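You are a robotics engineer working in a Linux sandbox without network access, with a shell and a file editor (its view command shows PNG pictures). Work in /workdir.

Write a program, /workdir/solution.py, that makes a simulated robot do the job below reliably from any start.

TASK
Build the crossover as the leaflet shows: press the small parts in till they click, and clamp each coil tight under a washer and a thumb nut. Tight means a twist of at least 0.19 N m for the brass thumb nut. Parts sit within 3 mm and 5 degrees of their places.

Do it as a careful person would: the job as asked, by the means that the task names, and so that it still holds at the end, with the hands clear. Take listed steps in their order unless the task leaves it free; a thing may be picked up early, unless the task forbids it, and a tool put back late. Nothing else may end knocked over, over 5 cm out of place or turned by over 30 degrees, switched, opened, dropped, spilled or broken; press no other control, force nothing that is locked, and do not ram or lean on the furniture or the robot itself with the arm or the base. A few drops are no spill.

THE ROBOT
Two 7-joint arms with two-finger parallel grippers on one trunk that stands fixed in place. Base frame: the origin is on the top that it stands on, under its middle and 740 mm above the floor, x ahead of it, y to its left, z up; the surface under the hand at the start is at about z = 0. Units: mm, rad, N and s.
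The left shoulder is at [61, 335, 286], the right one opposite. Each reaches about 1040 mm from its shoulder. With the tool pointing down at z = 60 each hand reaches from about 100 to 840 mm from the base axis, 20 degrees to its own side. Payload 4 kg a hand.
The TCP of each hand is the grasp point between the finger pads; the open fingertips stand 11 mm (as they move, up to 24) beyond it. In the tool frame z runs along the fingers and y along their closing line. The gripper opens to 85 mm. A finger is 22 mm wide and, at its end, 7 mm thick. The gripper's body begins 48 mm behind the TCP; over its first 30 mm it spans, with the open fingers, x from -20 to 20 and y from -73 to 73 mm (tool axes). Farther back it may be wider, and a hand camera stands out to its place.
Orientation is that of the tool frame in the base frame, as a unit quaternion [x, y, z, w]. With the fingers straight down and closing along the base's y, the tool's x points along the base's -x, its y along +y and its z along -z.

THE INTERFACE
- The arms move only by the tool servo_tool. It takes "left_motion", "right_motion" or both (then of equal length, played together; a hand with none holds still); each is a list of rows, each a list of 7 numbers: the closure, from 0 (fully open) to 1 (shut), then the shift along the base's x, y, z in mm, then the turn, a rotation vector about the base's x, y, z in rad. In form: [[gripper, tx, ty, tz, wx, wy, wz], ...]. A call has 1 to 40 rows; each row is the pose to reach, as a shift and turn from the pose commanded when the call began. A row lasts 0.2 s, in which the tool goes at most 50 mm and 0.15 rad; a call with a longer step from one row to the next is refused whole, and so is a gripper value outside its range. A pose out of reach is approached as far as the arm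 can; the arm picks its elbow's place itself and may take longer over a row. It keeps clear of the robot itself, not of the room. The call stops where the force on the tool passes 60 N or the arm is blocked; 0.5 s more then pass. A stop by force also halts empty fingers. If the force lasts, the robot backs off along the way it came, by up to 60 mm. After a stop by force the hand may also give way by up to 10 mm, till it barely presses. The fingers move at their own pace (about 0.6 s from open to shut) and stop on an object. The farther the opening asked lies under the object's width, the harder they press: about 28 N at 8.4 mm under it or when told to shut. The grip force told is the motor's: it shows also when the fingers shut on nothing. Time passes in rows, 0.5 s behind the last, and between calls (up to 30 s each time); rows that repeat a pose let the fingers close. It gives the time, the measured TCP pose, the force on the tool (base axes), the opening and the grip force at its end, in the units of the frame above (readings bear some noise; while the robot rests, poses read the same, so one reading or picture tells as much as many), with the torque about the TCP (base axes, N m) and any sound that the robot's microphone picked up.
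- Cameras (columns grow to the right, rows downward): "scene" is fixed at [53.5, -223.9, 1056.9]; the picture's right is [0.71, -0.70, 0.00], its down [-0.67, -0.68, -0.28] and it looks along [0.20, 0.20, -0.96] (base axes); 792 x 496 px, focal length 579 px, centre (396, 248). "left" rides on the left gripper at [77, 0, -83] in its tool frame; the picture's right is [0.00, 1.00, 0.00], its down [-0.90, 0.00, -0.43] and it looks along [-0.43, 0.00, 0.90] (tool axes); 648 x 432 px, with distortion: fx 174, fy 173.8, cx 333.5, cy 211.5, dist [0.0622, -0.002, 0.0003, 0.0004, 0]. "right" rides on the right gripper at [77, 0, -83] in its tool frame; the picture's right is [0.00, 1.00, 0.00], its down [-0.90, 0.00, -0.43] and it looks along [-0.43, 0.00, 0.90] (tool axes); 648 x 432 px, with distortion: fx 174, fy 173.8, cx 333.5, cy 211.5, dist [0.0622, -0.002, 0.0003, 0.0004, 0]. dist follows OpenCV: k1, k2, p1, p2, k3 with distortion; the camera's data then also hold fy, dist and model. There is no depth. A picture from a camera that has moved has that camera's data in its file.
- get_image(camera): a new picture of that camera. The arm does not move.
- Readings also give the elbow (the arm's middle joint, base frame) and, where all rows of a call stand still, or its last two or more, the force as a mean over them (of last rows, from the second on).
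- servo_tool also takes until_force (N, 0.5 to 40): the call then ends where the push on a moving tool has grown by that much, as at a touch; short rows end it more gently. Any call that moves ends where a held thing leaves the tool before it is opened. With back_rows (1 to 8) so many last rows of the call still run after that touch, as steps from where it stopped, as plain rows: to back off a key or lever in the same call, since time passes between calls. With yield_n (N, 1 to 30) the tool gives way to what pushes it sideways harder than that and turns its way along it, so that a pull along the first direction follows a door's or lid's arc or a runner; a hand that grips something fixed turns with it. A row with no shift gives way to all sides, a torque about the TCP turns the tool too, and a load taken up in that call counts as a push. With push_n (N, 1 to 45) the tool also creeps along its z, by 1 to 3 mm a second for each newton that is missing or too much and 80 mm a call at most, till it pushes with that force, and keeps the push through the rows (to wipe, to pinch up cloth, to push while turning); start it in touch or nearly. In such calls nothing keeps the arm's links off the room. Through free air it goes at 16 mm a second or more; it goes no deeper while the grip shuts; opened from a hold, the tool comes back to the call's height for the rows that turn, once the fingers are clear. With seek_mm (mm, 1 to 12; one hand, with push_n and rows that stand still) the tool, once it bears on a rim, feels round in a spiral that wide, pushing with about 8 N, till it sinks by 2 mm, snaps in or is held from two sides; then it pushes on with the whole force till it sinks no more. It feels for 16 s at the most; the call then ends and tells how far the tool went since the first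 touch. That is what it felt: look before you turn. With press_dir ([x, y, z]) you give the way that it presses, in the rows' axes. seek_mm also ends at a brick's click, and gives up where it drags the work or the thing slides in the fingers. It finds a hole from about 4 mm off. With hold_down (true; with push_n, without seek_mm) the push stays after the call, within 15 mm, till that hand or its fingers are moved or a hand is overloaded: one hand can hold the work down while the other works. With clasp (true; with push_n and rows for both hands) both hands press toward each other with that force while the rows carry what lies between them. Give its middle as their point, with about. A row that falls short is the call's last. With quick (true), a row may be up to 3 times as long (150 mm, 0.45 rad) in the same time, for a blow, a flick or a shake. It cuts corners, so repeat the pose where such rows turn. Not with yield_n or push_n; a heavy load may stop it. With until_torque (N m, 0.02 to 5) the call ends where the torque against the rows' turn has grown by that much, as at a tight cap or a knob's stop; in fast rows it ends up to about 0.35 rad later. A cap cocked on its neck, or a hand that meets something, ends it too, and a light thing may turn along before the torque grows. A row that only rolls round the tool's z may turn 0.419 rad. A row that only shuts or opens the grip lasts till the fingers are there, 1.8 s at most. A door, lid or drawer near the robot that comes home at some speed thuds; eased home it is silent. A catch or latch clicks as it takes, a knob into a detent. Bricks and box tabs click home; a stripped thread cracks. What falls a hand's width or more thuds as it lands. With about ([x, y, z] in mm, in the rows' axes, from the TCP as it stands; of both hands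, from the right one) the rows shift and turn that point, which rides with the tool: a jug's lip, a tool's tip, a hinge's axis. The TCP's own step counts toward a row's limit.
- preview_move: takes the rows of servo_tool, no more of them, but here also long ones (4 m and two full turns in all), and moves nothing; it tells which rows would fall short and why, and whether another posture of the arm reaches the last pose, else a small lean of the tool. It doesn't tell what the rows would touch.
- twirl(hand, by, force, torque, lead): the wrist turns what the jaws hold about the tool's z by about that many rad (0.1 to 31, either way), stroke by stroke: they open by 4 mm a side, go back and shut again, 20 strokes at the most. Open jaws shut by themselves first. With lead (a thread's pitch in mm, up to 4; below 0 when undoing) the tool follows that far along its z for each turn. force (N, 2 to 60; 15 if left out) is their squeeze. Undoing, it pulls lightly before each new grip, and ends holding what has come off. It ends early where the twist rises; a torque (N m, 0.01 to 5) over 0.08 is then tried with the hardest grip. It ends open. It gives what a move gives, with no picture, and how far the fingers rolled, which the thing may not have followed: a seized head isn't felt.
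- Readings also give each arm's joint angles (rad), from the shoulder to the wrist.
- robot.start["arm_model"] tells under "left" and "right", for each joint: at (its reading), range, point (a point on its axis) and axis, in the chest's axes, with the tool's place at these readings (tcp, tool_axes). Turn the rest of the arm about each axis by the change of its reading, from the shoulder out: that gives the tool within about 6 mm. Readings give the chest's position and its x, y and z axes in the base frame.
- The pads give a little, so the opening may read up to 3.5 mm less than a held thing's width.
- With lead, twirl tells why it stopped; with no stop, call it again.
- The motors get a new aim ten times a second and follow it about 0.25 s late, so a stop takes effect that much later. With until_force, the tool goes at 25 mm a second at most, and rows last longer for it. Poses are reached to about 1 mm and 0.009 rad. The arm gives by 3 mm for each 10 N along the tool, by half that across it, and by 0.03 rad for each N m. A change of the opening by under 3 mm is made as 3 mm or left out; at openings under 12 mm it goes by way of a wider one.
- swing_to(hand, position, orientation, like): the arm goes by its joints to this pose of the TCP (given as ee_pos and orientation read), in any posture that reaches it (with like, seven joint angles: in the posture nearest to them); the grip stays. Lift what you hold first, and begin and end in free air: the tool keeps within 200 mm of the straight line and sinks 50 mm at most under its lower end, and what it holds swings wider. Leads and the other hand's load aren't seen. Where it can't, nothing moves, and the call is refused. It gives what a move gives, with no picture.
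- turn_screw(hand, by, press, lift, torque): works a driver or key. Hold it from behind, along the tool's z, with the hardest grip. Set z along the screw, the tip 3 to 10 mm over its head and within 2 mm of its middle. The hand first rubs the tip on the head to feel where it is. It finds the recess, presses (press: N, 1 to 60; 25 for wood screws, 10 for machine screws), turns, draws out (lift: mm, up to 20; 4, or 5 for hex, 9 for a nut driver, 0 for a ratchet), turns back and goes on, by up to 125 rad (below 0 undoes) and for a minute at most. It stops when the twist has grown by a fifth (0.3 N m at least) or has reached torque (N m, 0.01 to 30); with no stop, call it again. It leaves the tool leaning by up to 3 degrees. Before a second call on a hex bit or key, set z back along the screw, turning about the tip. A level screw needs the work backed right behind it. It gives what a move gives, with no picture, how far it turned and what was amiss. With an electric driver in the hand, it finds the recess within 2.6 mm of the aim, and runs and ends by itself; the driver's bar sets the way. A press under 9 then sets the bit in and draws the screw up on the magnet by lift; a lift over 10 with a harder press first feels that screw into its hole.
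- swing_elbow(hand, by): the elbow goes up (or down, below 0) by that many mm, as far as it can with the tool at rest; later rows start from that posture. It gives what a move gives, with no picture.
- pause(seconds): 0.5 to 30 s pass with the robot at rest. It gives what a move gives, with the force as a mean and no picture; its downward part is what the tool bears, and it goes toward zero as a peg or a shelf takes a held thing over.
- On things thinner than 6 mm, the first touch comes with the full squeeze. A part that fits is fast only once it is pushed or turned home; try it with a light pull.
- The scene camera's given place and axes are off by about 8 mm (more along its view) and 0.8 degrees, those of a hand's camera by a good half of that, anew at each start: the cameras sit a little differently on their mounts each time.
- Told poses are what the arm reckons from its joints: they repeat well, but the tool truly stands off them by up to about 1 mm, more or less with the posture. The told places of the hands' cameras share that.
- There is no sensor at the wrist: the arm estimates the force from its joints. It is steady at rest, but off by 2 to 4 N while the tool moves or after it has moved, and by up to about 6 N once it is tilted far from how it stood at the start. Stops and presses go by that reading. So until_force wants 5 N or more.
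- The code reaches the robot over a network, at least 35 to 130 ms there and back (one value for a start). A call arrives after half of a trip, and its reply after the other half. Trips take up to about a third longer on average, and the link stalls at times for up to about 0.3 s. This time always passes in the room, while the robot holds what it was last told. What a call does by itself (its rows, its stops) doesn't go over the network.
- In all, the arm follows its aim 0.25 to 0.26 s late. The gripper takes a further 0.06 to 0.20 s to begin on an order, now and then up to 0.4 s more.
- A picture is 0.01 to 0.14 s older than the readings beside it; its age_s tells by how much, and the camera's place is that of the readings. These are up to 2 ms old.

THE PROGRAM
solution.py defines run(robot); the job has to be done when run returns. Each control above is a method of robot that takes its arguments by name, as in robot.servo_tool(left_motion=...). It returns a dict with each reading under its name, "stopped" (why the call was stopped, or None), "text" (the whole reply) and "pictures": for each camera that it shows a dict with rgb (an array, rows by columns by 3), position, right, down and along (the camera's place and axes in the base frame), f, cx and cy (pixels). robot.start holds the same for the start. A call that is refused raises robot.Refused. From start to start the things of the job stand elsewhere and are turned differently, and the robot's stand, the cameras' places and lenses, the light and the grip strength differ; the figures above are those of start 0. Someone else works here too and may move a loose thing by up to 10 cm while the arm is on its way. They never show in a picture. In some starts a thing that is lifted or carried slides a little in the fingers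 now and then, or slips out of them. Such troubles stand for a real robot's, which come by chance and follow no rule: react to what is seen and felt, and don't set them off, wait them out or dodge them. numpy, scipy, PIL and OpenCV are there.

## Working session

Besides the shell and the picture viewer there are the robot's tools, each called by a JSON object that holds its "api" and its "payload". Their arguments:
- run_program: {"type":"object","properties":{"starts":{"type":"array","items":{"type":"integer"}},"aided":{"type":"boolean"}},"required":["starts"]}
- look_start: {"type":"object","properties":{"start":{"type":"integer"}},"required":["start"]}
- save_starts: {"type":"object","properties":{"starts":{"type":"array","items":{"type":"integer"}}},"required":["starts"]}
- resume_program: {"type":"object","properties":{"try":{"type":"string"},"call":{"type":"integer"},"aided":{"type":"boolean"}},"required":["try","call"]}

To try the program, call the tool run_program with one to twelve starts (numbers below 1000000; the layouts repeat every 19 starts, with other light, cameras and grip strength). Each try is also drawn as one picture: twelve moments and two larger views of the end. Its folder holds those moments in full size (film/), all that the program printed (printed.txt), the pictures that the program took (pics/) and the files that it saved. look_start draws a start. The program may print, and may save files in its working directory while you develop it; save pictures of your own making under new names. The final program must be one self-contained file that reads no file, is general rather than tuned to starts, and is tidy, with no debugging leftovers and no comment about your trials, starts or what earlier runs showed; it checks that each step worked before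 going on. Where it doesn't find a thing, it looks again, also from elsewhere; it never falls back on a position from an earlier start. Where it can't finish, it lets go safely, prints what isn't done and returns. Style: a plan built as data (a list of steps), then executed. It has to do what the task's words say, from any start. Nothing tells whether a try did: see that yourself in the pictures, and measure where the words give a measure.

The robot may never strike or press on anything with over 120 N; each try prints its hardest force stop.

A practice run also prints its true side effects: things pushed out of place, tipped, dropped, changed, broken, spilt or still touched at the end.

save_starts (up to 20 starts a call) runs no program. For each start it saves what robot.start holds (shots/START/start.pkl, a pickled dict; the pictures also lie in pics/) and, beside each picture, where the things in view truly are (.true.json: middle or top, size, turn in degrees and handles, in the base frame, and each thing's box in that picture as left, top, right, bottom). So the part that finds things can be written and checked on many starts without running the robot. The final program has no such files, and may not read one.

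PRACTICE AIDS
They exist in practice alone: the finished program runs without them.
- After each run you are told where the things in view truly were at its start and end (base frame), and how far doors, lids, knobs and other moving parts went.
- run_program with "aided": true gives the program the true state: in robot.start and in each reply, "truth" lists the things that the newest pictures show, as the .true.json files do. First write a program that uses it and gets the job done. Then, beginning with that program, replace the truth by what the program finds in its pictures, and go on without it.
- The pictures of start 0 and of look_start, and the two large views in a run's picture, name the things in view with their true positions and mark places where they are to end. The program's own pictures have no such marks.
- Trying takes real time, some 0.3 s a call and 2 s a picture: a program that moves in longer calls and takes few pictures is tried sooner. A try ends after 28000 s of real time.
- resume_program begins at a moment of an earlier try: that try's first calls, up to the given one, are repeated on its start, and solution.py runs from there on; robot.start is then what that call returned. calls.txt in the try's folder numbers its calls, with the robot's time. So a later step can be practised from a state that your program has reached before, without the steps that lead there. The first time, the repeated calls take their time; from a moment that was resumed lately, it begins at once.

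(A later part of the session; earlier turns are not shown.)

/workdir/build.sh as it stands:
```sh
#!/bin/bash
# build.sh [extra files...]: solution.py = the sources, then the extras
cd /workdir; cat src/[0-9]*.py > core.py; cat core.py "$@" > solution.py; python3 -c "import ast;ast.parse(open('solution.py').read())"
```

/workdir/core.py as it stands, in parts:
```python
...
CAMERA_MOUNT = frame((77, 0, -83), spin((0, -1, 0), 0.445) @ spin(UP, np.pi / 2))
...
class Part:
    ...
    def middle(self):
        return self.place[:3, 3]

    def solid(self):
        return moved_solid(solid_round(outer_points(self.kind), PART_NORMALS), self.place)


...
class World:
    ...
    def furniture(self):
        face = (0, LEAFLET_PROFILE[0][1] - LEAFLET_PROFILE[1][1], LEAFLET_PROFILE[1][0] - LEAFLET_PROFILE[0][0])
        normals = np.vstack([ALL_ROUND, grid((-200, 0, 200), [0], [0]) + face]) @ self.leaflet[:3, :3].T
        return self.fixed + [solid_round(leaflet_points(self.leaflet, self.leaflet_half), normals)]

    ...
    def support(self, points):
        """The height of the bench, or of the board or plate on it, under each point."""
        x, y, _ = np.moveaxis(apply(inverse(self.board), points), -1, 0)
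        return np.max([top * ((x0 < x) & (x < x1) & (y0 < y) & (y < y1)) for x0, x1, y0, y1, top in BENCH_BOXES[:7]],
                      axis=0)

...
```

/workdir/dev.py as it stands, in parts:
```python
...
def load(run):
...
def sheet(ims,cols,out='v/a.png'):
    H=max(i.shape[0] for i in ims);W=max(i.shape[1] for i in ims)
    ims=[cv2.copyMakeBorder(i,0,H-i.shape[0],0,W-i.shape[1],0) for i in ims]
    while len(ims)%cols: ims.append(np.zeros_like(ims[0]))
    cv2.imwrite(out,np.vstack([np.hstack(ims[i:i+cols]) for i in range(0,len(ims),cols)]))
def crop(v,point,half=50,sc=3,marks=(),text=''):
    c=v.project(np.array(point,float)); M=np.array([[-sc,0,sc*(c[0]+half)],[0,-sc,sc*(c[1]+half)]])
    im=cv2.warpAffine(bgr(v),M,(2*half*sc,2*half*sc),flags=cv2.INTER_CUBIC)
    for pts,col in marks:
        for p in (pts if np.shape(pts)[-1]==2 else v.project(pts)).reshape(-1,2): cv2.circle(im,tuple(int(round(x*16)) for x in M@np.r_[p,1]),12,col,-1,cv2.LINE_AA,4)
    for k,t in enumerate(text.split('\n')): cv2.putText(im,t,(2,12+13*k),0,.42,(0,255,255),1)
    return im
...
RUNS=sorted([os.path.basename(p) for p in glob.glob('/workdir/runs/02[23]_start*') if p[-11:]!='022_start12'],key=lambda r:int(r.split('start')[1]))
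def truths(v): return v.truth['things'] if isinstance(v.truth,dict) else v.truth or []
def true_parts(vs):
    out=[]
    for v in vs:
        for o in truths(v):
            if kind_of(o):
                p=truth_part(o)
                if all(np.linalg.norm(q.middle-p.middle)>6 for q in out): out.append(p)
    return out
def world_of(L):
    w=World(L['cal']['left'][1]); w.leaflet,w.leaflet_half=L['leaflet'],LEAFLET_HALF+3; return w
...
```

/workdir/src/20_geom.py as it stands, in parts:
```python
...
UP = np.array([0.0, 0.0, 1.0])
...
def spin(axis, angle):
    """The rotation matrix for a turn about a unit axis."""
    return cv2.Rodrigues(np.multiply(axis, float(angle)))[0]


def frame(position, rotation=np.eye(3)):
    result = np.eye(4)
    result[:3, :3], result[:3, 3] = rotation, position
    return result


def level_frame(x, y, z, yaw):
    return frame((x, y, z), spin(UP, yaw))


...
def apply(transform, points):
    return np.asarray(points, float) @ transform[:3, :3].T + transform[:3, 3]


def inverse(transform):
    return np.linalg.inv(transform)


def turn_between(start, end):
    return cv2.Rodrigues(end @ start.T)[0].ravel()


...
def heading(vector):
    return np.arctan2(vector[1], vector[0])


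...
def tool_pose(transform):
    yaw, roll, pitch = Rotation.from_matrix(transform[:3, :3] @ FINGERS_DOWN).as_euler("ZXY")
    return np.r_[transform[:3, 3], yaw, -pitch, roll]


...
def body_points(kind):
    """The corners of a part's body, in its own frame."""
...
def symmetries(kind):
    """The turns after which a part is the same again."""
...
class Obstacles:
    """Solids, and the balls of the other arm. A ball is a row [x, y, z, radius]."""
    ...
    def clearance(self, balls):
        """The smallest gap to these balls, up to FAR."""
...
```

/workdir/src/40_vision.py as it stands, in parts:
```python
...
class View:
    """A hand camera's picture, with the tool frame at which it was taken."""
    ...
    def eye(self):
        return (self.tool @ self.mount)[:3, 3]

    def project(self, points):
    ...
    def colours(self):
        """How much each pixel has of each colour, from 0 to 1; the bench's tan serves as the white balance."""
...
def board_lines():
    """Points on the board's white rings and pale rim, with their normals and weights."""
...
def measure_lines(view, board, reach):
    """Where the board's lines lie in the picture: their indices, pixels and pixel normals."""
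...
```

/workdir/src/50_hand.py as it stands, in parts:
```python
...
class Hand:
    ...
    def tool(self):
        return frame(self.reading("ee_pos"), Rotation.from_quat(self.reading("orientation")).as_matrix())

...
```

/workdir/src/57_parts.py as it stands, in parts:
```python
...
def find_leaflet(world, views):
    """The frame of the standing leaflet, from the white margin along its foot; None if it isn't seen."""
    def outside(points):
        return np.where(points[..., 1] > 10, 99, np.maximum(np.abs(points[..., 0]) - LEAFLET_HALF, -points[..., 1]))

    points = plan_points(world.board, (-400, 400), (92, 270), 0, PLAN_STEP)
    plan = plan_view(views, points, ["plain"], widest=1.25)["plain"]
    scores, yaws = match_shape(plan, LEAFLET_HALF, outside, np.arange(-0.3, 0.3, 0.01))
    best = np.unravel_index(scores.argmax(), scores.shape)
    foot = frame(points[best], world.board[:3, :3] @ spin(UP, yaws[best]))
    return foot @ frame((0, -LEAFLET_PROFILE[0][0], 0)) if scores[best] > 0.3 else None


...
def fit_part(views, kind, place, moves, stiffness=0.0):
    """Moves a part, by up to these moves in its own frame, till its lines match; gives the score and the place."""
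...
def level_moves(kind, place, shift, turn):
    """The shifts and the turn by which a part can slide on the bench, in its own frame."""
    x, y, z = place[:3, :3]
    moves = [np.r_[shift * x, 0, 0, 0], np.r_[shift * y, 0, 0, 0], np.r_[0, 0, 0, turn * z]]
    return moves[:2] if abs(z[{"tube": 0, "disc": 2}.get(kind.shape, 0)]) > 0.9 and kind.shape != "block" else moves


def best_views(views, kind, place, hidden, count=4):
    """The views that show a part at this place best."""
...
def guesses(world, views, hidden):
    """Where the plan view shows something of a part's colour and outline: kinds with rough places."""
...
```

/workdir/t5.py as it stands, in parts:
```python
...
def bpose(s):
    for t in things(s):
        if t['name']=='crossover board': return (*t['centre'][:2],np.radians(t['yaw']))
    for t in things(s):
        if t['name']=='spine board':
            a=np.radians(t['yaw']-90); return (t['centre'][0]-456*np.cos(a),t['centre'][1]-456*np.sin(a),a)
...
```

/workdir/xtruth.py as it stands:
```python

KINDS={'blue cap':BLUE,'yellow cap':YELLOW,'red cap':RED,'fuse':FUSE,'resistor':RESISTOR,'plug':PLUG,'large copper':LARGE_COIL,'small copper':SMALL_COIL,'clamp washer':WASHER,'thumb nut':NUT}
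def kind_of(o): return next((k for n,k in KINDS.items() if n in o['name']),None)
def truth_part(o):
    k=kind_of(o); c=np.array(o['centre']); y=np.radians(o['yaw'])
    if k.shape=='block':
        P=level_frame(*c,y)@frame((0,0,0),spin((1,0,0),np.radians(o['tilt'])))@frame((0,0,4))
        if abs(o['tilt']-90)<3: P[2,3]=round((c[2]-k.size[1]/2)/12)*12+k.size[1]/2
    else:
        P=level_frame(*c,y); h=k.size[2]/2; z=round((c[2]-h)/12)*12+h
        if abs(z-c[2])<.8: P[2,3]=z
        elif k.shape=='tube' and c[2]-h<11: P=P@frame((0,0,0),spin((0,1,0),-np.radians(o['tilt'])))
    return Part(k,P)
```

```bash
cd /workdir && sed -i 's/return foot @ frame((0, -LEAFLET_PROFILE\[0\]\[0\], 0)) if/return foot @ frame((0, -LEAFLET_PROFILE[0][0] - 4, 0)) if/' src/57_parts.py && cat >> src/57_parts.py <<'E'


def sight_at(world, views, kind, place, hidden):
    """The best fit of a part lying near a rough place; None if no view shows that place."""
    views = best_views(views, kind, place, hidden)
    if not views:
        return None
    corners = apply(place, body_points(kind))
    lowest = corners[:, 2].min()
    return max((fit_part(views, kind, frame(UP * (top - lowest)) @ place, level_moves(kind, place, 6, 0.2))
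                for top in set(world.support(corners))), key=lambda sighting: sighting.score)


def overlap(first, second):
    return any(Obstacles([Part(a.kind, a.place).solid()]).clearance(np.r_[b.place[:3, 3], 0][None]) < 4
               for a, b in ((first, second), (second, first)))


def find_parts(world, views):
    hidden = Obstacles(world.furniture())
    sightings = [sight_at(world, views, kind, place, hidden) for kind, place in guesses(world, views, hidden)]
    return sorted(filter(None, sightings), key=lambda sighting: -sighting.score)
E
./build.sh && cat > t15.py <<'E'
from dev import *
import time
def err(s,p):
    d=inverse(p.place)@s.place; k=p.kind
    a=np.degrees(np.arccos(np.clip(abs(d[0,0]),0,1))) if k.shape=='tube' else np.degrees(np.arccos(np.clip(abs(d[2,2]),0,1))) if k.shape=='disc' else min(np.degrees(np.linalg.norm(turn_between((d@y)[:3,:3],np.eye(3)))) for y in symmetries(k))
    return s.place[:3,3]-p.middle,a
if __name__=='__main__':
  for r in [RUNS[int(a)] for a in sys.argv[1:]] or RUNS:
    L,vs=load(r); w=world_of(L); t=time.time(); sv=[v for v in vs if v.caller=='look_over']
    S=find_parts(w,sv); T=true_parts(sv); keep=[]
    for s in S:
        if not any(overlap(s,k) for k in keep): keep.append(s)
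    good=[];bad=[]; used=set()
    for s in keep:
        p=min(T,key=lambda p:np.linalg.norm(p.middle-s.place[:3,3])); d,a=err(s,p)
        if p.kind==s.kind and np.linalg.norm(d)<15:
            used.add(id(p)); rival=max([q.score for q in S if q.kind!=s.kind and overlap(q,s)],default=0)
            good.append((s.score,np.linalg.norm(d),a,s.score-rival))
            if np.linalg.norm(d)>2.2 or a>5 or s.score<.5 or s.score-rival<.1: bad.append(f'   {s.kind.name} {s.score:.2f} rival {rival:.2f} d {d} a {a:.0f} at {p.middle}')
        elif s.score>.35: bad.append(f'   FALSE {s.kind.name} {s.score:.2f} at B{apply(inverse(w.board),s.place[:3,3]).round()} near {p.kind.name} {np.linalg.norm(d):.0f}')
    bad+=[f'   MISSED {p.kind.name} {p.middle}' for p in T if id(p) not in used]
    g=np.array(good); print(r,len(T),len(S),f'{time.time()-t:.1f}s min score {g[:,0].min():.2f} med {np.median(g,axis=0)}'); print('\n'.join(bad)) if bad else 0
E
(python3 t15.py 0 1 2 3 4 5 6 7 8 > v/c1.txt & python3 t15.py 9 10 11 12 13 14 15 16 > v/c2.txt; wait; cat v/c1.txt v/c2.txt)
```

```text
022_start2 14 341 10.0s min score 0.43 med [0.68 0.72 0.22 0.46]
   FALSE fuse 0.66 at B[-108.  148.    6.] near large coil 139
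   resistor 0.50 rival 0.46 d [1.44 1.79 0.  ] a 1 at [ 265.15 -285.54    6.5 ]
   FALSE fuse 0.48 at B[ 96. 144.   6.] near red capacitor 146
   FALSE fuse 0.47 at B[-228.  150.    6.] near small coil 94
   fuse 0.43 rival 0.24 d [1.09 1.41 0.  ] a 6 at [201. -42.   6.]
   FALSE fuse 0.41 at B[353. 169.  19.] near resistor 20
   FALSE fuse 0.41 at B[-88. 148.  19.] near large coil 152
   FALSE fuse 0.41 at B[346. 199.  19.] near resistor 22
   FALSE terminal plug 0.40 at B[-110.   30.   25.] near large coil 85
   FALSE terminal plug 0.39 at B[-71.  72.  25.] near large coil 128
   FALSE fuse 0.37 at B[153. 144.   6.] near terminal plug 110
022_start3 14 353 10.7s min score 0.59 med [0.68 0.55 0.03 0.54]
   FALSE fuse 0.87 at B[381.  44.   7.] near resistor 6
   FALSE fuse 0.61 at B[114. 156.   7.] near washer 71
   FALSE fuse 0.53 at B[-87. 159.   7.] near fuse 47
   FALSE fuse 0.51 at B[-191.  160.    7.] near fuse 91
   FALSE fuse 0.47 at B[190. 158.   7.] near red capacitor 77
   FALSE fuse 0.42 at B[ 47. 159.   7.] near washer 38
   FALSE fuse 0.41 at B[-84. -21.  19.] near small coil 88
   MISSED resistor [ 390.31 -309.94    6.5 ]
023_start4 14 275 9.6s min score 0.46 med [0.66 0.55 0.07 0.5 ]
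   fuse 0.46 rival 0.29 d [-0.24  1.34  0.  ] a 0 at [ 186. -264.    6.]
   FALSE fuse 0.46 at B[-198.  156.    6.] near washer 116
   FALSE fuse 0.40 at B[-97. 159.   6.] near thumb nut 164
   FALSE fuse 0.40 at B[ 41. 161.   6.] near resistor 145
   FALSE fuse 0.37 at B[-135.  157.    6.] near thumb nut 146
022_start5 15 303 9.9s min score 0.55 med [0.7  0.99 0.22 0.48]
   resistor 0.83 rival 0.73 d [ 1.35 -0.7   0.  ] a 0 at [ 224.76 -252.63    6.5 ]
   FALSE fuse 0.82 at B[ 241. -237.    6.] near resistor 6
   FALSE fuse 0.42 at B[ 255. -170.   19.] near resistor 22
   FALSE fuse 0.42 at B[171. 139.   6.] near yellow capacitor 149
   FALSE fuse 0.37 at B[-119.  136.    6.] near washer 176
   MISSED resistor [ 149.83 -216.17    6.5 ]
   MISSED thumb nut [449.  832.   79.5]
023_start6 14 276 9.4s min score 0.50 med [0.67 0.38 0.14 0.46]
   thumb nut 0.50 rival 0.18 d [ 0.91 -0.97  0.  ] a 0 at [109.  227.    7.5]
   FALSE fuse 0.37 at B[ 48. 140.   6.] near yellow capacitor 254
023_start7 14 314 10.5s min score 0.52 med [0.65 0.44 0.07 0.45]
   resistor 0.64 rival 0.57 d [-0.59 -0.63  0.  ] a 0 at [  80.   -130.14    6.5 ]
   FALSE fuse 0.45 at B[171. 148.   6.] near terminal plug 103
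   FALSE fuse 0.41 at B[-88. 157.   6.] near thumb nut 146
   FALSE fuse 0.40 at B[-206.  163.    6.] near thumb nut 105
   FALSE fuse 0.38 at B[ 67. 150.   6.] near fuse 193
   FALSE fuse 0.35 at B[ 332. -199.   19.] near resistor 22
022_start8 14 344 10.4s min score 0.54 med [0.66 0.87 0.17 0.49]
   FALSE fuse 0.85 at B[ 163. -164.    6.] near resistor 5
   FALSE washer 0.69 at B[-282.  167.   14.] near thumb nut 214
   FALSE fuse 0.52 at B[-156.  148.    6.] near washer 265
   FALSE fuse 0.48 at B[-216.  159.    6.] near thumb nut 246
   FALSE fuse 0.47 at B[-25. 129.   6.] near resistor 211
   FALSE fuse 0.45 at B[-71. 136.   6.] near fuse 254
   FALSE fuse 0.44 at B[ 182. -169.   19.] near resistor 20
   FALSE fuse 0.43 at B[-195.  155.   19.] near thumb nut 258
   FALSE fuse 0.42 at B[-239.  162.    6.] near thumb nut 234
   FALSE fuse 0.42 at B[101. 110.   6.] near resistor 90
   MISSED resistor [ 175.05 -147.37    6.5 ]
023_start9 14 390 10.9s min score 0.57 med [0.67 0.98 0.48 0.49]
   terminal plug 0.63 rival 0.00 d [ 2.21 -0.8   0.  ] a 2 at [ 376.54 -323.      7.5 ]
   FALSE washer 0.58 at B[-351.  131.    4.] near thumb nut 4
   FALSE fuse 0.41 at B[ 62. 164.   6.] near fuse 89
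   FALSE fuse 0.40 at B[289. 174.  19.] near resistor 22
   FALSE fuse 0.37 at B[315. 192.  19.] near resistor 18
   MISSED thumb nut [471.  419.    7.5]
023_start10 14 365 10.3s min score 0.52 med [0.69 0.53 0.   0.56]
   FALSE fuse 0.93 at B[353. 227.   6.] near resistor 6
   FALSE fuse 0.88 at B[393.  11.   6.] near resistor 7
   FALSE fuse 0.49 at B[ 63. 140.   6.] near red capacitor 232
   FALSE fuse 0.48 at B[347. 204.  19.] near resistor 22
   FALSE fuse 0.42 at B[-147.  129.    6.] near thumb nut 128
   FALSE fuse 0.36 at B[-51. 136.  19.] near thumb nut 198
   MISSED resistor [ 562.24 -380.93    6.5 ]
   MISSED resistor [ 353.32 -416.03    6.5 ]
023_start11 15 378 11.2s min score 0.41 med [0.68 0.91 0.02 0.42]
   small coil 0.77 rival 0.23 d [ 2.38 -0.2   0.  ] a 0 at [429. 459.  10.]
   resistor 0.72 rival 0.70 d [0.65 0.98 0.  ] a 1 at [ 126.7  -225.22    6.5 ]
   FALSE fuse 0.58 at B[-45. 152.   7.] near thumb nut 248
   fuse 0.56 rival 0.22 d [0.84 0.57 0.  ] a 8 at [ 299. -337.    6.]
   FALSE fuse 0.50 at B[135. 140.   7.] near red capacitor 174
   thumb nut 0.49 rival 0.18 d [ 1.42 -1.7   0.  ] a 0 at [353.  319.    7.5]
   FALSE fuse 0.46 at B[175. 140.   7.] near red capacitor 136
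   thumb nut 0.44 rival 0.19 d [ 1.92 -0.28  0.  ] a 0 at [176.  232.    7.5]
   FALSE fuse 0.42 at B[-85. -22.  19.] near blue capacitor 147
   washer 0.41 rival 0.20 d [ 1.47 -1.74  0.  ] a 0 at [ 48. 238.   4.]
   FALSE fuse 0.41 at B[-315. -365.   20.] near washer 164
   MISSED thumb nut [465.  882.   79.5]
023_start12 14 299 9.7s min score 0.46 med [0.63 0.75 0.12 0.4 ]
   small coil 0.53 rival 0.17 d [-3.23  2.94  0.  ] a 0 at [-106.  108.   10.]
   FALSE fuse 0.50 at B[109. 162.   5.] near resistor 76
   large coil 0.50 rival 0.19 d [2.69 0.34 0.  ] a 0 at [205. 391.  13.]
   FALSE fuse 0.49 at B[-86. 162.   5.] near thumb nut 113
   thumb nut 0.49 rival 0.30 d [-1.91  0.17  0.  ] a 0 at [112.  150.    7.5]
   thumb nut 0.47 rival 0.22 d [-0.16  0.1   0.  ] a 0 at [204.  190.    7.5]
   terminal plug 0.46 rival 0.00 d [-0.55  0.26  0.  ] a 1 at [ 155.44 -193.04    7.5 ]
   FALSE fuse 0.44 at B[ 44. 163.   5.] near resistor 134
   FALSE fuse 0.42 at B[-185.  161.    5.] near thumb nut 76
   FALSE fuse 0.40 at B[-126.  161.    5.] near thumb nut 86
   FALSE fuse 0.40 at B[195. 165.   5.] near resistor 54
   FALSE small coil 0.38 at B[-430. -245.   20.] near small coil 116
023_start13 14 373 11.3s min score 0.44 med [0.58 1.4  0.11 0.41]
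   FALSE fuse 0.68 at B[ 374. -152.   19.] near fuse 15
   red capacitor 0.66 rival 0.00 d [-1.76 -2.07  0.  ] a 0 at [ 362. -385.   13.]
   FALSE washer 0.65 at B[-255.  166.   14.] near washer 76
   FALSE fuse 0.55 at B[-58. 132.   6.] near resistor 6
   FALSE fuse 0.52 at B[-13. 164.   6.] near resistor 61
   thumb nut 0.52 rival 0.25 d [-2.35  0.27  0.  ] a 0 at [421.  237.    7.5]
   FALSE fuse 0.49 at B[-173.  167.    6.] near thumb nut 94
   thumb nut 0.44 rival 0.20 d [-2.67 -1.26  0.  ] a 0 at [291.  322.    7.5]
   FALSE fuse 0.42 at B[129. 162.   6.] near resistor 195
   MISSED fuse [ 194. -362.    6.]
   MISSED resistor [467.04  83.44   6.5 ]
023_start14 15 342 10.4s min score 0.10 med [0.71 0.31 0.18 0.49]
   FALSE fuse 0.69 at B[116. 165.   6.] near fuse 190
   FALSE fuse 0.45 at B[187. 168.   6.] near fuse 136
   FALSE fuse 0.45 at B[-49. 164.   6.] near thumb nut 143
   FALSE fuse 0.41 at B[ 46. 165.   6.] near thumb nut 227
   washer 0.10 rival 0.18 d [-10.28  -3.57  10.  ] a 90 at [210. 458.   4.]
   MISSED thumb nut [449.  932.   79.5]
022_start15 14 382 10.9s min score 0.20 med [0.7  0.55 0.06 0.46]
   resistor 0.71 rival 0.65 d [ 0.38 -0.29  0.  ] a 1 at [ 482.63 -100.05    6.5 ]
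   fuse 0.66 rival 0.37 d [0.97 0.02 0.  ] a 5 at [ 463. -267.   18.]
   FALSE fuse 0.53 at B[ 84. 159.   6.] near resistor 109
   FALSE fuse 0.47 at B[132. 160.   6.] near resistor 77
   FALSE fuse 0.45 at B[ 57. 157.   6.] near resistor 130
   FALSE fuse 0.44 at B[-206.  157.    6.] near thumb nut 90
   FALSE fuse 0.44 at B[-63. 158.   6.] near thumb nut 222
   FALSE fuse 0.40 at B[-120.  159.    6.] near thumb nut 167
   FALSE fuse 0.40 at B[175. 161.   6.] near resistor 69
   FALSE fuse 0.39 at B[-146.  158.    6.] near thumb nut 143
   red capacitor 0.33 rival 0.00 d [-2.49  0.67 -7.  ] a 21 at [ 285. -298.   20.]
   washer 0.20 rival 0.23 d [ 1.37  8.97 10.  ] a 90 at [274. 115.   4.]
023_start16 14 385 11.0s min score 0.51 med [0.63 0.69 0.13 0.46]
   resistor 0.82 rival 0.73 d [-0.7  -0.17  0.  ] a 0 at [ 511.83 -321.83    6.5 ]
   FALSE fuse 0.69 at B[  36. -239.    6.] near resistor 6
   FALSE fuse 0.67 at B[-103.  160.    6.] near small coil 160
   FALSE fuse 0.54 at B[ 44. 161.   6.] near terminal plug 242
   FALSE fuse 0.52 at B[-72. 160.   6.] near small coil 178
   FALSE fuse 0.43 at B[-290. -219.   19.] near thumb nut 13
   MISSED thumb nut [126.  265.    7.5]
   MISSED resistor [102.22 -60.7    6.5 ]
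023_start17 14 384 10.5s min score 0.31 med [0.55 0.66 0.58 0.29]
   FALSE fuse 0.67 at B[266. 157.   8.] near terminal plug 90
   washer 0.56 rival 0.21 d [ 0.04 -2.44  0.  ] a 0 at [277. 240.   4.]
   FALSE fuse 0.55 at B[280. 160.  21.] near terminal plug 77
   large coil 0.51 rival 0.21 d [-0.95  2.73  0.  ] a 0 at [474. 301.  13.]
   FALSE fuse 0.50 at B[146. 150.   8.] near resistor 88
   fuse 0.46 rival 0.31 d [-0.69  0.2   0.  ] a 1 at [ 167. -151.    6.]
   small coil 0.44 rival 0.16 d [-2.37  1.44  0.  ] a 0 at [423. 392.  10.]
   washer 0.44 rival 0.21 d [-2.54 -0.45  0.  ] a 0 at [320. 453.   4.]
   thumb nut 0.42 rival 0.23 d [-1.3   1.57  0.  ] a 0 at [157.  147.    7.5]
   FALSE fuse 0.39 at B[-318. -358.   21.] near thumb nut 291
   FALSE fuse 0.37 at B[-83. -20.  20.] near washer 97
   thumb nut 0.31 rival 0.31 d [ 1.72 -4.32  0.  ] a 0 at [266.  409.    7.5]
023_start18 14 334 10.9s min score 0.44 med [0.62 0.72 0.16 0.42]
   FALSE fuse 0.60 at B[ 178. -285.    6.] near resistor 6
   thumb nut 0.44 rival 0.20 d [-0.16 -0.36  0.  ] a 0 at [402.  191.    7.5]
   FALSE fuse 0.44 at B[-178.  122.    6.] near thumb nut 110
   FALSE fuse 0.42 at B[-63. 131.   6.] near thumb nut 160
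   MISSED resistor [ 111.56 -158.68    6.5 ]
```

```bash
cd /workdir && cat > t16.py <<'E'
from t15 import *
rng=np.random.default_rng(0); rows=[]; ims=[]
for r in RUNS:
    L,vs=load(r); w=world_of(L); out=[]
    for a,v in zip(vs,vs[1:]):
        if v.caller=='pick' and v.part:
            k=KIND[v.part]; m=(v.tool@v.held)[:3,3]
            c=[truth_part(o) for o in truths(a) if kind_of(o)==k and np.linalg.norm(o['centre']-m)<12]
            if not c: continue
            p=c[0]; P=frame(np.r_[rng.uniform(-3,3,2),0])@p.place@frame((0,0,0),spin(p.place[2,:3],rng.uniform(-.1,.1)))
            s=fit_part([a],k,P,level_moves(k,P,6,.2)); d,ang=err(s,p); Y=spin(UP,tool_pose(a.tool)[3]); dt=d@Y
            rows.append((k.name,a.hand,*dt[:2],ang,s.score)); out.append(f"{a.hand[0]} {k.name[:9]} t{tool_pose(a.tool)[4]:.1f} {dt[:2].round(1)} {ang:.1f} s{s.score:.2f}")
    print(r[4:],' | '.join(out))
for k in KIND: 
    x=np.array([r[2:] for r in rows if r[0]==k])
    if len(x): print(k,len(x),x.mean(0),x.std(0))
E
python3 t16.py
```

```text
start2 l washer t-0.3 [ 0.4 -0.1] 0.0 s0.80 | l washer t0.6 [-0.4 -0.5] 0.0 s0.56 | l blue capa t0.0 [ 0.2 -0.5] 0.6 s0.90 | r yellow ca t-0.3 [ 0.4 -0.3] 0.4 s0.80
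start3 l washer t-0.0 [-0.9  0.4] 0.0 s0.71 | r red capac t-0.0 [ 0.1 -0.7] 0.0 s0.89 | r blue capa t-0.0 [-0.3  0.4] 1.0 s0.79 | r terminal  t0.8 [-0.2  1. ] 1.2 s0.58
start4 l thumb nut t-0.0 [-0.2  0.5] 0.0 s0.64 | r yellow ca t0.3 [-0.3 -0.3] 0.3 s0.69 | r terminal  t-0.0 [-0.7  0.6] 1.2 s0.57 | r resistor t-0.0 [0.5 0.5] 0.3 s0.93
start5 l large coi t0.0 [0.3 0.5] 0.0 s0.72 | r resistor t0.6 [-0.3  0.3] 0.0 s0.59 | r yellow ca t0.0 [ 0.  -0.4] 0.1 s0.87 | r fuse t-0.0 [ 0.8 -0.4] 2.9 s0.73
start6 l thumb nut t-0.0 [-0.   0.1] 0.0 s0.42 | r resistor t-0.0 [0.4 0.4] 0.0 s1.07 | r yellow ca t0.0 [-0.6  0.3] 0.3 s0.95 | r red capac t-0.0 [-0.2  0.4] 0.1 s0.72
start7 l washer t0.3 [-1.2 -0.1] 0.0 s0.59 | r blue capa t-0.0 [0.3 0.1] 0.4 s0.83 | r terminal  t0.3 [-0.1  0.8] 0.2 s0.77 | r red capac t-0.6 [0.2 0.5] 0.6 s0.92
start8 l thumb nut t-0.0 [0.5 0.2] 0.0 s0.66 | l thumb nut t0.3 [ 0.4 -0.1] 0.0 s0.67 | r resistor t0.3 [0.4 0.3] 0.5 s0.75 | r red capac t0.0 [ 0.3 -0.2] 1.0 s0.52
start9 l thumb nut t0.0 [-0.3  0.8] 0.0 s0.58 | l washer t0.3 [-0.4  0.8] 0.0 s0.64 | r red capac t-0.0 [-0.2  0.1] 0.2 s0.81 | r blue capa t-0.0 [ 0.1 -0. ] 1.1 s0.83
start10 l washer t-0.3 [0.3 0.8] 0.0 s0.82 | l large coi t-0.0 [-0.2  0.3] 0.0 s0.71 | r fuse t-0.0 [0.1 0.2] 0.1 s0.64 | r resistor t-0.0 [ 0.  -0.5] 0.6 s0.96
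start11 l washer t0.6 [-2.  -0.1] 0.0 s0.62 | l blue capa t0.0 [-1.7 -0.9] 0.6 s0.92 | l washer t0.0 [-2.1  0. ] 0.0 s0.68 | r terminal  t-1.0 [-0.3  0.7] 1.2 s0.72
start12 r washer t0.0 [ 0.5 -0.3] 0.0 s0.73 | r red capac t0.0 [ 0.5 -0.8] 0.0 s0.89 | r terminal  t0.6 [-1.5 -0.3] 0.3 s0.65 | r resistor t0.0 [ 0.3 -1.4] 0.6 s0.43
start13 l thumb nut t-0.0 [0.7 0.1] 0.0 s0.68 | l washer t-0.3 [ 0.  -0.8] 0.0 s0.84 | r resistor t0.6 [ 1.1 -0.6] 0.1 s0.57 | r yellow ca t0.0 [ 0.4 -0.6] 0.2 s0.52
start14 l washer t-0.3 [0.4 0.4] 0.0 s0.76 | l thumb nut t0.0 [ 1.1 -0.1] 0.0 s0.61 | r fuse t-0.0 [-0.6  0.1] 0.2 s0.77 | r terminal  t0.0 [-0.3  0.7] 0.3 s0.77
start15 l washer t0.3 [-0.  -0.3] 0.0 s0.66 | l thumb nut t0.3 [0.1 0.7] 0.0 s0.65 | r fuse t-0.0 [0.2 0.3] 0.4 s0.83 | r terminal  t0.0 [-0.2  0.4] 0.3 s0.78
start16 l small coi t0.0 [-0.7 -0.9] 0.0 s0.67 | l thumb nut t0.3 [-2.7 -0.3] 0.0 s0.61 | r terminal  t-0.0 [-0.9 -0.1] 0.8 s0.56 | r fuse t0.3 [-0.3 -0.1] 1.0 s0.62
start17 l large coi t0.0 [-1.1 -0.2] 0.0 s0.49 | r resistor t-0.0 [-0.6  0.4] 0.3 s0.80 | r blue capa t0.0 [-0.9  0.1] 0.2 s0.89 | r red capac t0.6 [-0.3  0.4] 0.4 s0.92
start18 l washer t0.0 [0.1 0. ] 0.0 s0.51 | l thumb nut t0.0 [-0.1  0.2] 0.0 s0.50 | r resistor t0.6 [ 0.4 -0.5] 1.4 s0.66 | r terminal  t-0.9 [-1.8  0.4] 0.5 s0.70
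blue capacitor 6 [-0.39 -0.13  0.67  0.86] [0.69 0.43 0.31 0.05]
yellow capacitor 5 [-0.03 -0.26  0.28  0.77] [0.41 0.29 0.11 0.15]
red capacitor 7 [ 0.05 -0.05  0.32  0.81] [0.28 0.5  0.33 0.14]
resistor 9 [ 0.24 -0.13  0.43  0.75] [0.45 0.63 0.4  0.2 ]
fuse 5 [0.04 0.03 0.93 0.72] [0.47 0.26 1.06 0.08]
terminal plug 9 [-0.68  0.46  0.66  0.68] [0.56 0.4  0.43 0.09]
large coil 3 [-0.32  0.17  0.    0.64] [0.6  0.31 0.   0.11]
small coil 1 [-0.71 -0.91  0.    0.67] [0. 0. 0. 0.]
washer 13 [-0.41  0.01  0.    0.69] [0.85 0.46 0.   0.1 ]
thumb nut 10 [-0.05  0.22  0.    0.6 ] [0.96 0.33 0.   0.08]
```

```bash
cd /workdir && cat > t17.py <<'E'
from dev import *
import io,contextlib
with contextlib.redirect_stdout(io.StringIO()):
    from t5 import bpose
for r in RUNS:
    L,vs=load(r); bp=bpose(int(r.split('start')[1])%19); B=level_frame(bp[0],bp[1],0,bp[2])
    for h in('left','right'):
        M,b=L['cal'][h]; d=inverse(CAMERA_MOUNT)@M; e=inverse(B)@b; cv=[v for v in vs if v.hand==h and v.caller=='calibrate_hand']; res=[]
        for v in cv:
            i,px,ac=measure_lines(v,b,2); m=((v.project(apply(b,board_lines()[0][i]))-px)*ac).sum(1); res.append(f'{len(i)}:{np.median(np.abs(m)):.2f}')
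        print(r[4:],h[0],d[:3,3].round(1),(turn_between(np.eye(3),d[:3,:3])*1000).round(),'board',e[:3,3].round(1),round(heading(e[:3,0])*1000),*res)
E
python3 t17.py
```

```text
start2 l [-4.9  1.6 -5. ] [-9. -6.  2.] board [ 0.1 -0.   0.5] -4 158:0.12 178:0.15 158:0.08 153:0.14 174:0.10 176:0.09
start2 r [3.  3.4 0.8] [-11.  -5.  -4.] board [-0.8 -0.1  0.1] -4 168:0.09 184:0.13 172:0.13 177:0.12 174:0.10 191:0.10
start3 l [-1.3  1.6  6.4] [ -3.   3. -10.] board [ 0.2  0.1 -0.8] 3 178:0.17 183:0.10 182:0.11 164:0.14 191:0.11 200:0.09
start3 r [ 0.2 -0.3 -7.4] [  1. -10.   9.] board [-0.4  0.  -0.3] -2 171:0.09 176:0.09 164:0.11 166:0.13 167:0.09 175:0.13
start4 l [4.9 2.8 9.9] [-3.  6. -4.] board [ 0.3 -0.1 -0.1] 0 186:0.10 177:0.09 175:0.09 166:0.16 192:0.08 187:0.10
start4 r [ 4.8 -2.2  2.5] [ 6. -3.  7.] board [-0.3  0.   0.6] -4 159:0.09 166:0.09 175:0.10 167:0.07 168:0.12 169:0.09
start5 l [ 0.9 -1.4  6.6] [ 0. -1.  1.] board [ 0.2 -0.1  0.1] 0 178:0.19 165:0.09 173:0.12 163:0.07 183:0.08 190:0.11
start5 r [1.5 4.5 7. ] [-3.  4.  6.] board [ 0.5  0.  -0.2] 4 170:0.11 184:0.21 174:0.14 171:0.29 179:0.16 201:0.18
start6 l [-4.1 -1.  -1.4] [-12.  -3.  -1.] board [-0.2  0.3 -0.1] 0 159:0.08 162:0.11 156:0.10 152:0.11 177:0.08 154:0.11
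start6 r [-1.6 -3.9  0.6] [ 1. -5.  3.] board [ 0.1  0.2 -0.4] 0 178:0.14 174:0.12 181:0.07 171:0.13 172:0.10 183:0.12
start7 l [-1.7 -6.6 -8. ] [-6. -4.  4.] board [-0.1  0.2  0.3] -1 152:0.08 159:0.08 151:0.07 155:0.10 173:0.05 141:0.10
start7 r [-0.7  3.9  8.7] [ 3. -3. -2.] board [-0.1 -0.2  0.3] 3 190:0.12 175:0.12 176:0.11 175:0.09 183:0.13 201:0.11
start8 l [-0.   0.3  0.8] [ -2. -12.  -3.] board [-0.1 -0.1  0.5] 2 184:0.21 180:0.10 163:0.07 159:0.08 191:0.15 183:0.17
start8 r [1.9 3.1 1.3] [-1.  2.  7.] board [-0.2 -0.4  0.1] -5 171:0.11 183:0.13 175:0.08 178:0.12 173:0.19 204:0.13
start9 l [-5.5  0.2  1.7] [-2.  2.  7.] board [0.3 0.1 0.2] 0 185:0.09 179:0.11 172:0.10 171:0.06 188:0.08 169:0.12
start9 r [-1.2 -2.6 -0.1] [ -6. -10.  -9.] board [ 0.2  0.2 -0. ] 5 184:0.10 178:0.14 177:0.16 170:0.09 177:0.13 177:0.13
start10 l [-5.2 -1.9 -4. ] [ 1.  1. -4.] board [-0.1 -0.1 -0.2] 2 184:0.15 180:0.15 168:0.09 168:0.14 188:0.12 169:0.13
start10 r [2.5 2.3 4.5] [ 1. -4. -2.] board [0.  0.2 0.6] -2 182:0.11 173:0.12 174:0.09 172:0.09 175:0.08 177:0.09
start11 l [-0.3  1.2  7.2] [-4.  4.  4.] board [ 0.7  1.2 -1. ] 1 191:0.12 186:0.09 186:0.09 167:0.09 194:0.14 199:0.12
start11 r [-3.   4.  -0.1] [ 5. -4. -0.] board [-0.5  0.  -0.2] -2 177:0.10 176:0.14 169:0.08 172:0.15 178:0.13 201:0.16
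start12 l [0.2 4.5 4.5] [ -0. -10.   1.] board [-1.2 -0.8  1.4] -15 154:0.20 154:0.25 155:0.13 155:0.11 187:0.13 169:0.15
start12 r [-0.8  1.  -6.7] [5. 1. 3.] board [-0.2  0.1  0.2] 0 168:0.09 178:0.10 163:0.13 167:0.09 178:0.18 189:0.10
start13 l [-1.   2.5 -6. ] [  3.   4. -12.] board [ 0.4 -1.3 -0.2] 7 180:0.14 181:0.13 168:0.12 164:0.16 190:0.13 183:0.09
start13 r [-1.5  0.3 -1.9] [ 2. -0.  6.] board [ 1.1 -0.3 -0.2] -4 155:0.12 156:0.12 160:0.10 162:0.08 155:0.13 150:0.09
start14 l [1.  0.6 1.6] [-1. -3. -9.] board [-0.5 -0.6 -0.3] 2 180:0.12 175:0.18 169:0.13 162:0.08 184:0.56 180:0.17
start14 r [-0.9 -2.7  2. ] [11.  3. -7.] board [-0.1  0.1 -0.1] -1 192:0.09 185:0.13 188:0.12 184:0.15 181:0.14 200:0.10
start15 l [ 2.1 -3.1  2.7] [ 8. -4. -5.] board [ 0.1 -0.2  0.3] 2 183:0.09 170:0.09 166:0.07 158:0.06 180:0.10 187:0.12
start15 r [ 3.  -4.3  9. ] [ 2. -2. 14.] board [-0.6 -0.2 -0.3] 0 187:0.10 174:0.10 180:0.08 179:0.21 179:0.15 177:0.12
start16 l [ 0.1 -1.7 -1.4] [1. 3. 5.] board [ 1.2  0.  -0.4] -3 186:0.12 178:0.12 179:0.09 165:0.07 185:0.12 163:0.11
start16 r [-2.3  1.4  0.6] [ 3.  1. -9.] board [ 0.5  0.4 -0.3] -1 162:0.11 158:0.07 170:0.12 163:0.10 165:0.08 154:0.08
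start17 l [2.1 3.4 7.4] [ -6.  10. -11.] board [-0.2 -0.  -1.7] 18 161:0.27 159:0.43 161:0.30 154:0.12 175:0.44 183:0.15
start17 r [-4.   2.9  7.5] [-1.  2. -2.] board [-0.1 -0.3 -0.4] 0 186:0.11 183:0.12 174:0.09 175:0.13 185:0.15 199:0.14
start18 l [ 1.   1.  -1.5] [-0. -0.  3.] board [ 0.3 -0.1 -0.5] 0 154:0.13 158:0.10 151:0.11 151:0.08 176:0.07 142:0.06
start18 r [ 6.9 -1.4 -7. ] [-2. -5.  1.] board [-1.2  0.1  0. ] -4 149:0.08 155:0.11 158:0.11 158:0.12 154:0.12 134:0.14
```

```bash
cd /workdir && cat > t18.py <<'E'
from dev import *
cases=eval(sys.argv[1]); ims=[]
for n,kn,xy in cases:
    r=[r for r in RUNS if r.endswith(f'start{n}')][0]; L,vs=load(r); w=world_of(L); sv=[v for v in vs if v.caller=='look_over']
    p=min(true_parts(sv),key=lambda p:np.linalg.norm(p.middle[:2]-xy)); bv=best_views(sv,p.kind,p.place,Obstacles(w.furniture()))
    row=[]
    for v in bv[:4]:
        s=fit_part([v],p.kind,p.place,level_moves(p.kind,p.place,4,.15))
        row.append(crop(v,p.middle,25,4,[(apply(s.place,body_points(p.kind)[::4]),(0,0,255))],f'{n} {p.kind.name} {s.score:.2f}'))
        u=View.__new__(View); u.__dict__.update(v.__dict__); u.rgb=np.dstack([v.colours['yellow'],v.colours[p.kind.colour],v.colours['plain']])*255; row.append(crop(u,p.middle,25,4))
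    ims+=row+[np.zeros((200,200,3),np.uint8)]*(8-len(row))
sheet(ims,8)
E
python3 t18.py "[(14,0,(210,458)),(15,0,(274,115)),(16,0,(126,265)),(13,0,(194,-362)),(9,0,(471,419)),(17,0,(266,409))]"
```

```text
(no output)
```

View /workdir/v/a.png

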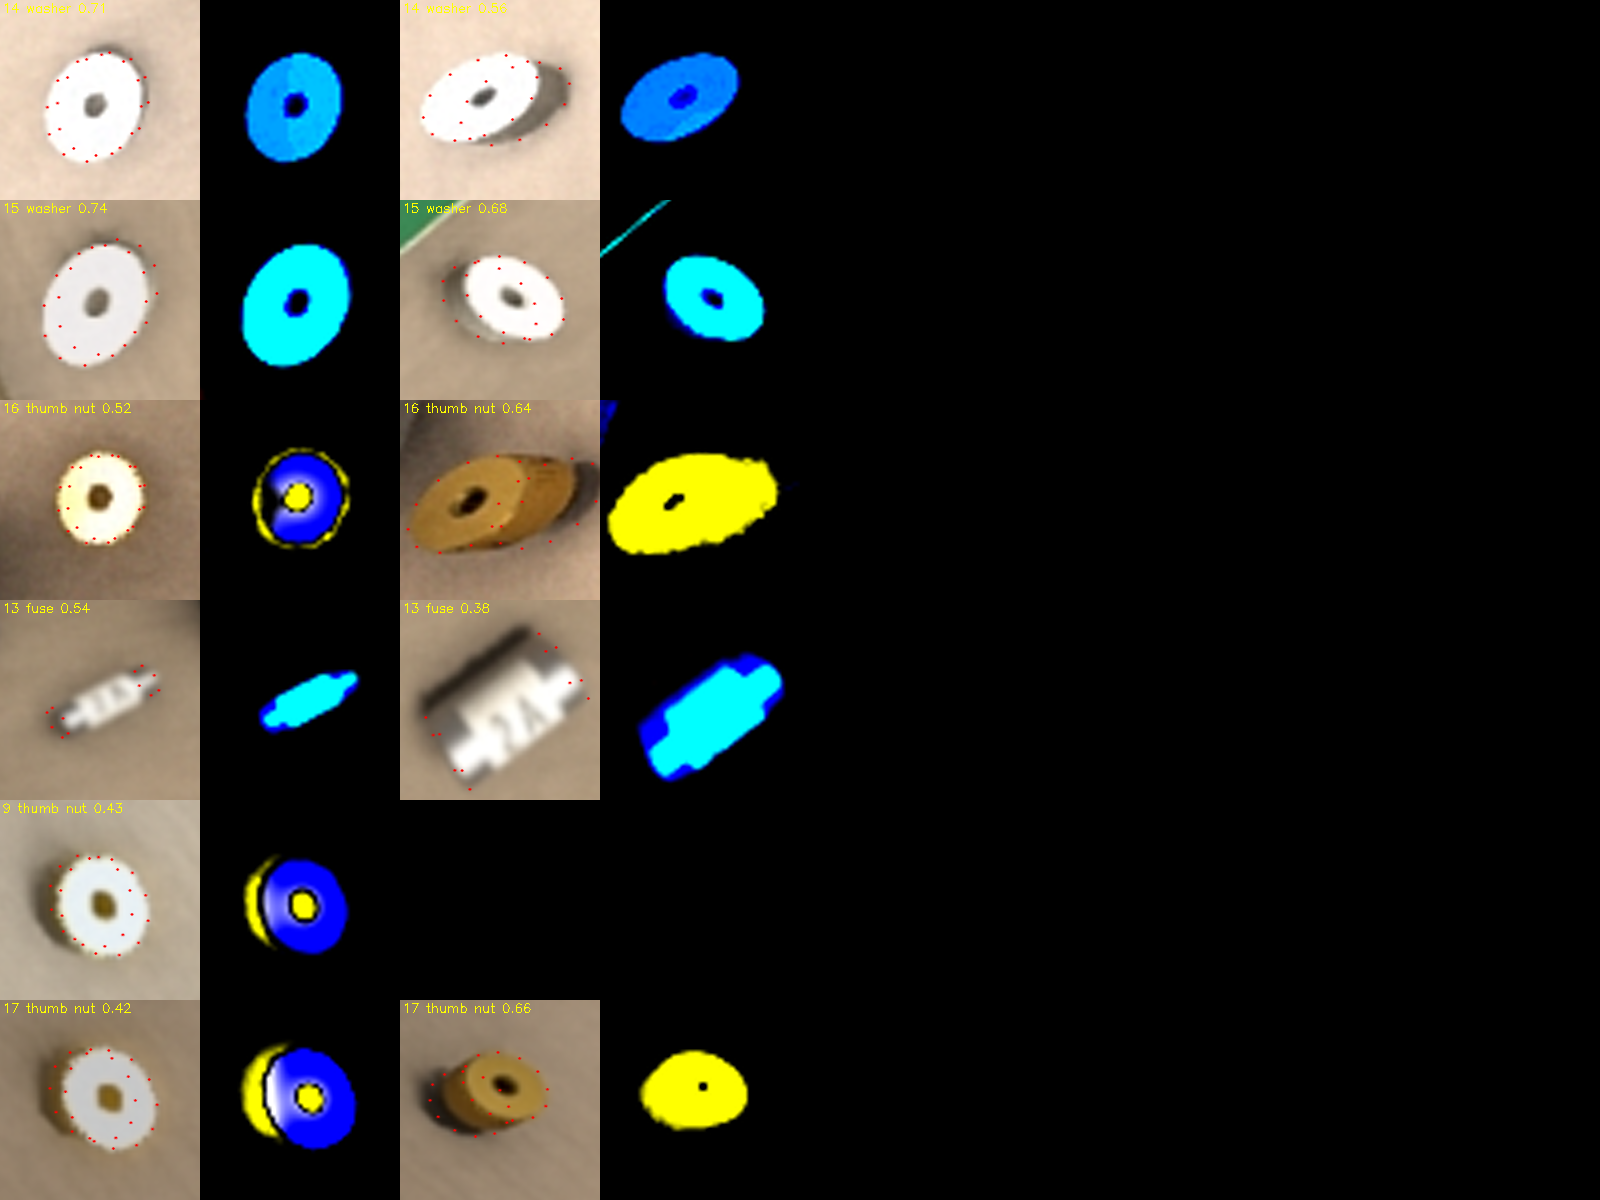

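```bash
cd /workdir && cat > t19.py <<'E'
from dev import *
for n,xy in eval(sys.argv[1]):
    r=[r for r in RUNS if r.endswith(f'start{n}')][0]; L,vs=load(r); w=world_of(L); sv=[v for v in vs if v.caller=='look_over']; H=Obstacles(w.furniture())
    for k,P in guesses(w,sv,H):
        if np.linalg.norm(P[:2,3]-xy)<20:
            s=sight_at(w,sv,k,P,H); print(n,k.name,P[:3,3],P[2,:3],s and (round(s.score,2),s.place[:3,3]))
E
python3 t19.py "[(14,(210,458)),(15,(274,115))]"
```

```text
14 resistor [208.88 447.72  24.  ] [-1.  0.  0.] (np.float64(0.16), array([211.18, 450.37,  24.  ]))
14 resistor [208.88 447.72  24.  ] [-1.  0.  0.] (np.float64(0.07), array([211.74, 449.93,  24.  ]))
14 fuse [206.37 455.22   6.  ] [0. 0. 1.] (np.float64(0.18), array([200.84, 455.88,   6.  ]))
14 fuse [208.87 452.72   6.  ] [0. 0. 1.] (np.float64(0.18), array([211.98, 446.63,   6.  ]))
14 fuse [211.38 447.72  19.  ] [-1.  0.  0.] (np.float64(0.1), array([212.41, 444.89,  19.  ]))
14 washer [208.87 457.72   4.  ] [0. 0. 1.] (np.float64(0.62), array([209.55, 458.66,   4.  ]))
14 washer [203.88 450.21  14.  ] [0. 1. 0.] (np.float64(0.1), array([199.72, 454.43,  14.  ]))
15 resistor [267.2  114.71   6.5 ] [0. 1. 0.] (np.float64(0.07), array([260.56, 111.36,   6.5 ]))
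15 resistor [267.2  114.71   6.5 ] [0. 1. 0.] (np.float64(0.11), array([260.66, 111.53,   6.5 ]))
15 resistor [282.2  117.23   6.5 ] [0. 1. 0.] (np.float64(0.1), array([286.56, 115.88,   6.5 ]))
15 resistor [282.2  117.23   6.5 ] [0. 1. 0.] (np.float64(0.14), array([282.42, 123.49,  18.5 ]))
15 resistor [267.2  114.71   6.5 ] [ 0.  0. -1.] (np.float64(0.07), array([260.66, 111.51,   6.5 ]))
15 resistor [282.2  117.23   6.5 ] [ 0.  0. -1.] (np.float64(0.1), array([286.97, 113.77,   6.5 ]))
15 resistor [259.7  114.69  24.  ] [-1.  0.  0.] (np.float64(0.02), array([259.93, 113.62,  24.  ]))
15 resistor [259.7  114.69  24.  ] [-1.  0.  0.] (np.float64(0.06), array([258.28, 113.02,  24.  ]))
15 resistor [274.7  117.22  24.  ] [-1.  0.  0.] (np.float64(0.04), array([270.63, 120.83,  24.  ]))
15 resistor [274.7  117.22  24.  ] [-1.  0.  0.] (np.float64(0.1), array([273.23, 121.71,  24.  ]))
15 fuse [272.19 119.72   6.  ] [0. 0. 1.] (np.float64(0.14), array([266.43, 123.32,   6.  ]))
15 fuse [272.19 122.22  19.  ] [-1.  0.  0.] (np.float64(0.23), array([270.65, 123.07,  19.  ]))
15 washer [272.2  114.72   4.  ] [0. 0. 1.] (np.float64(0.7), array([273.75, 114.97,   4.  ]))
15 washer [267.19 122.21  14.  ] [0. 1. 0.] (np.float64(0.2), array([275.37, 123.97,  14.  ]))
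```

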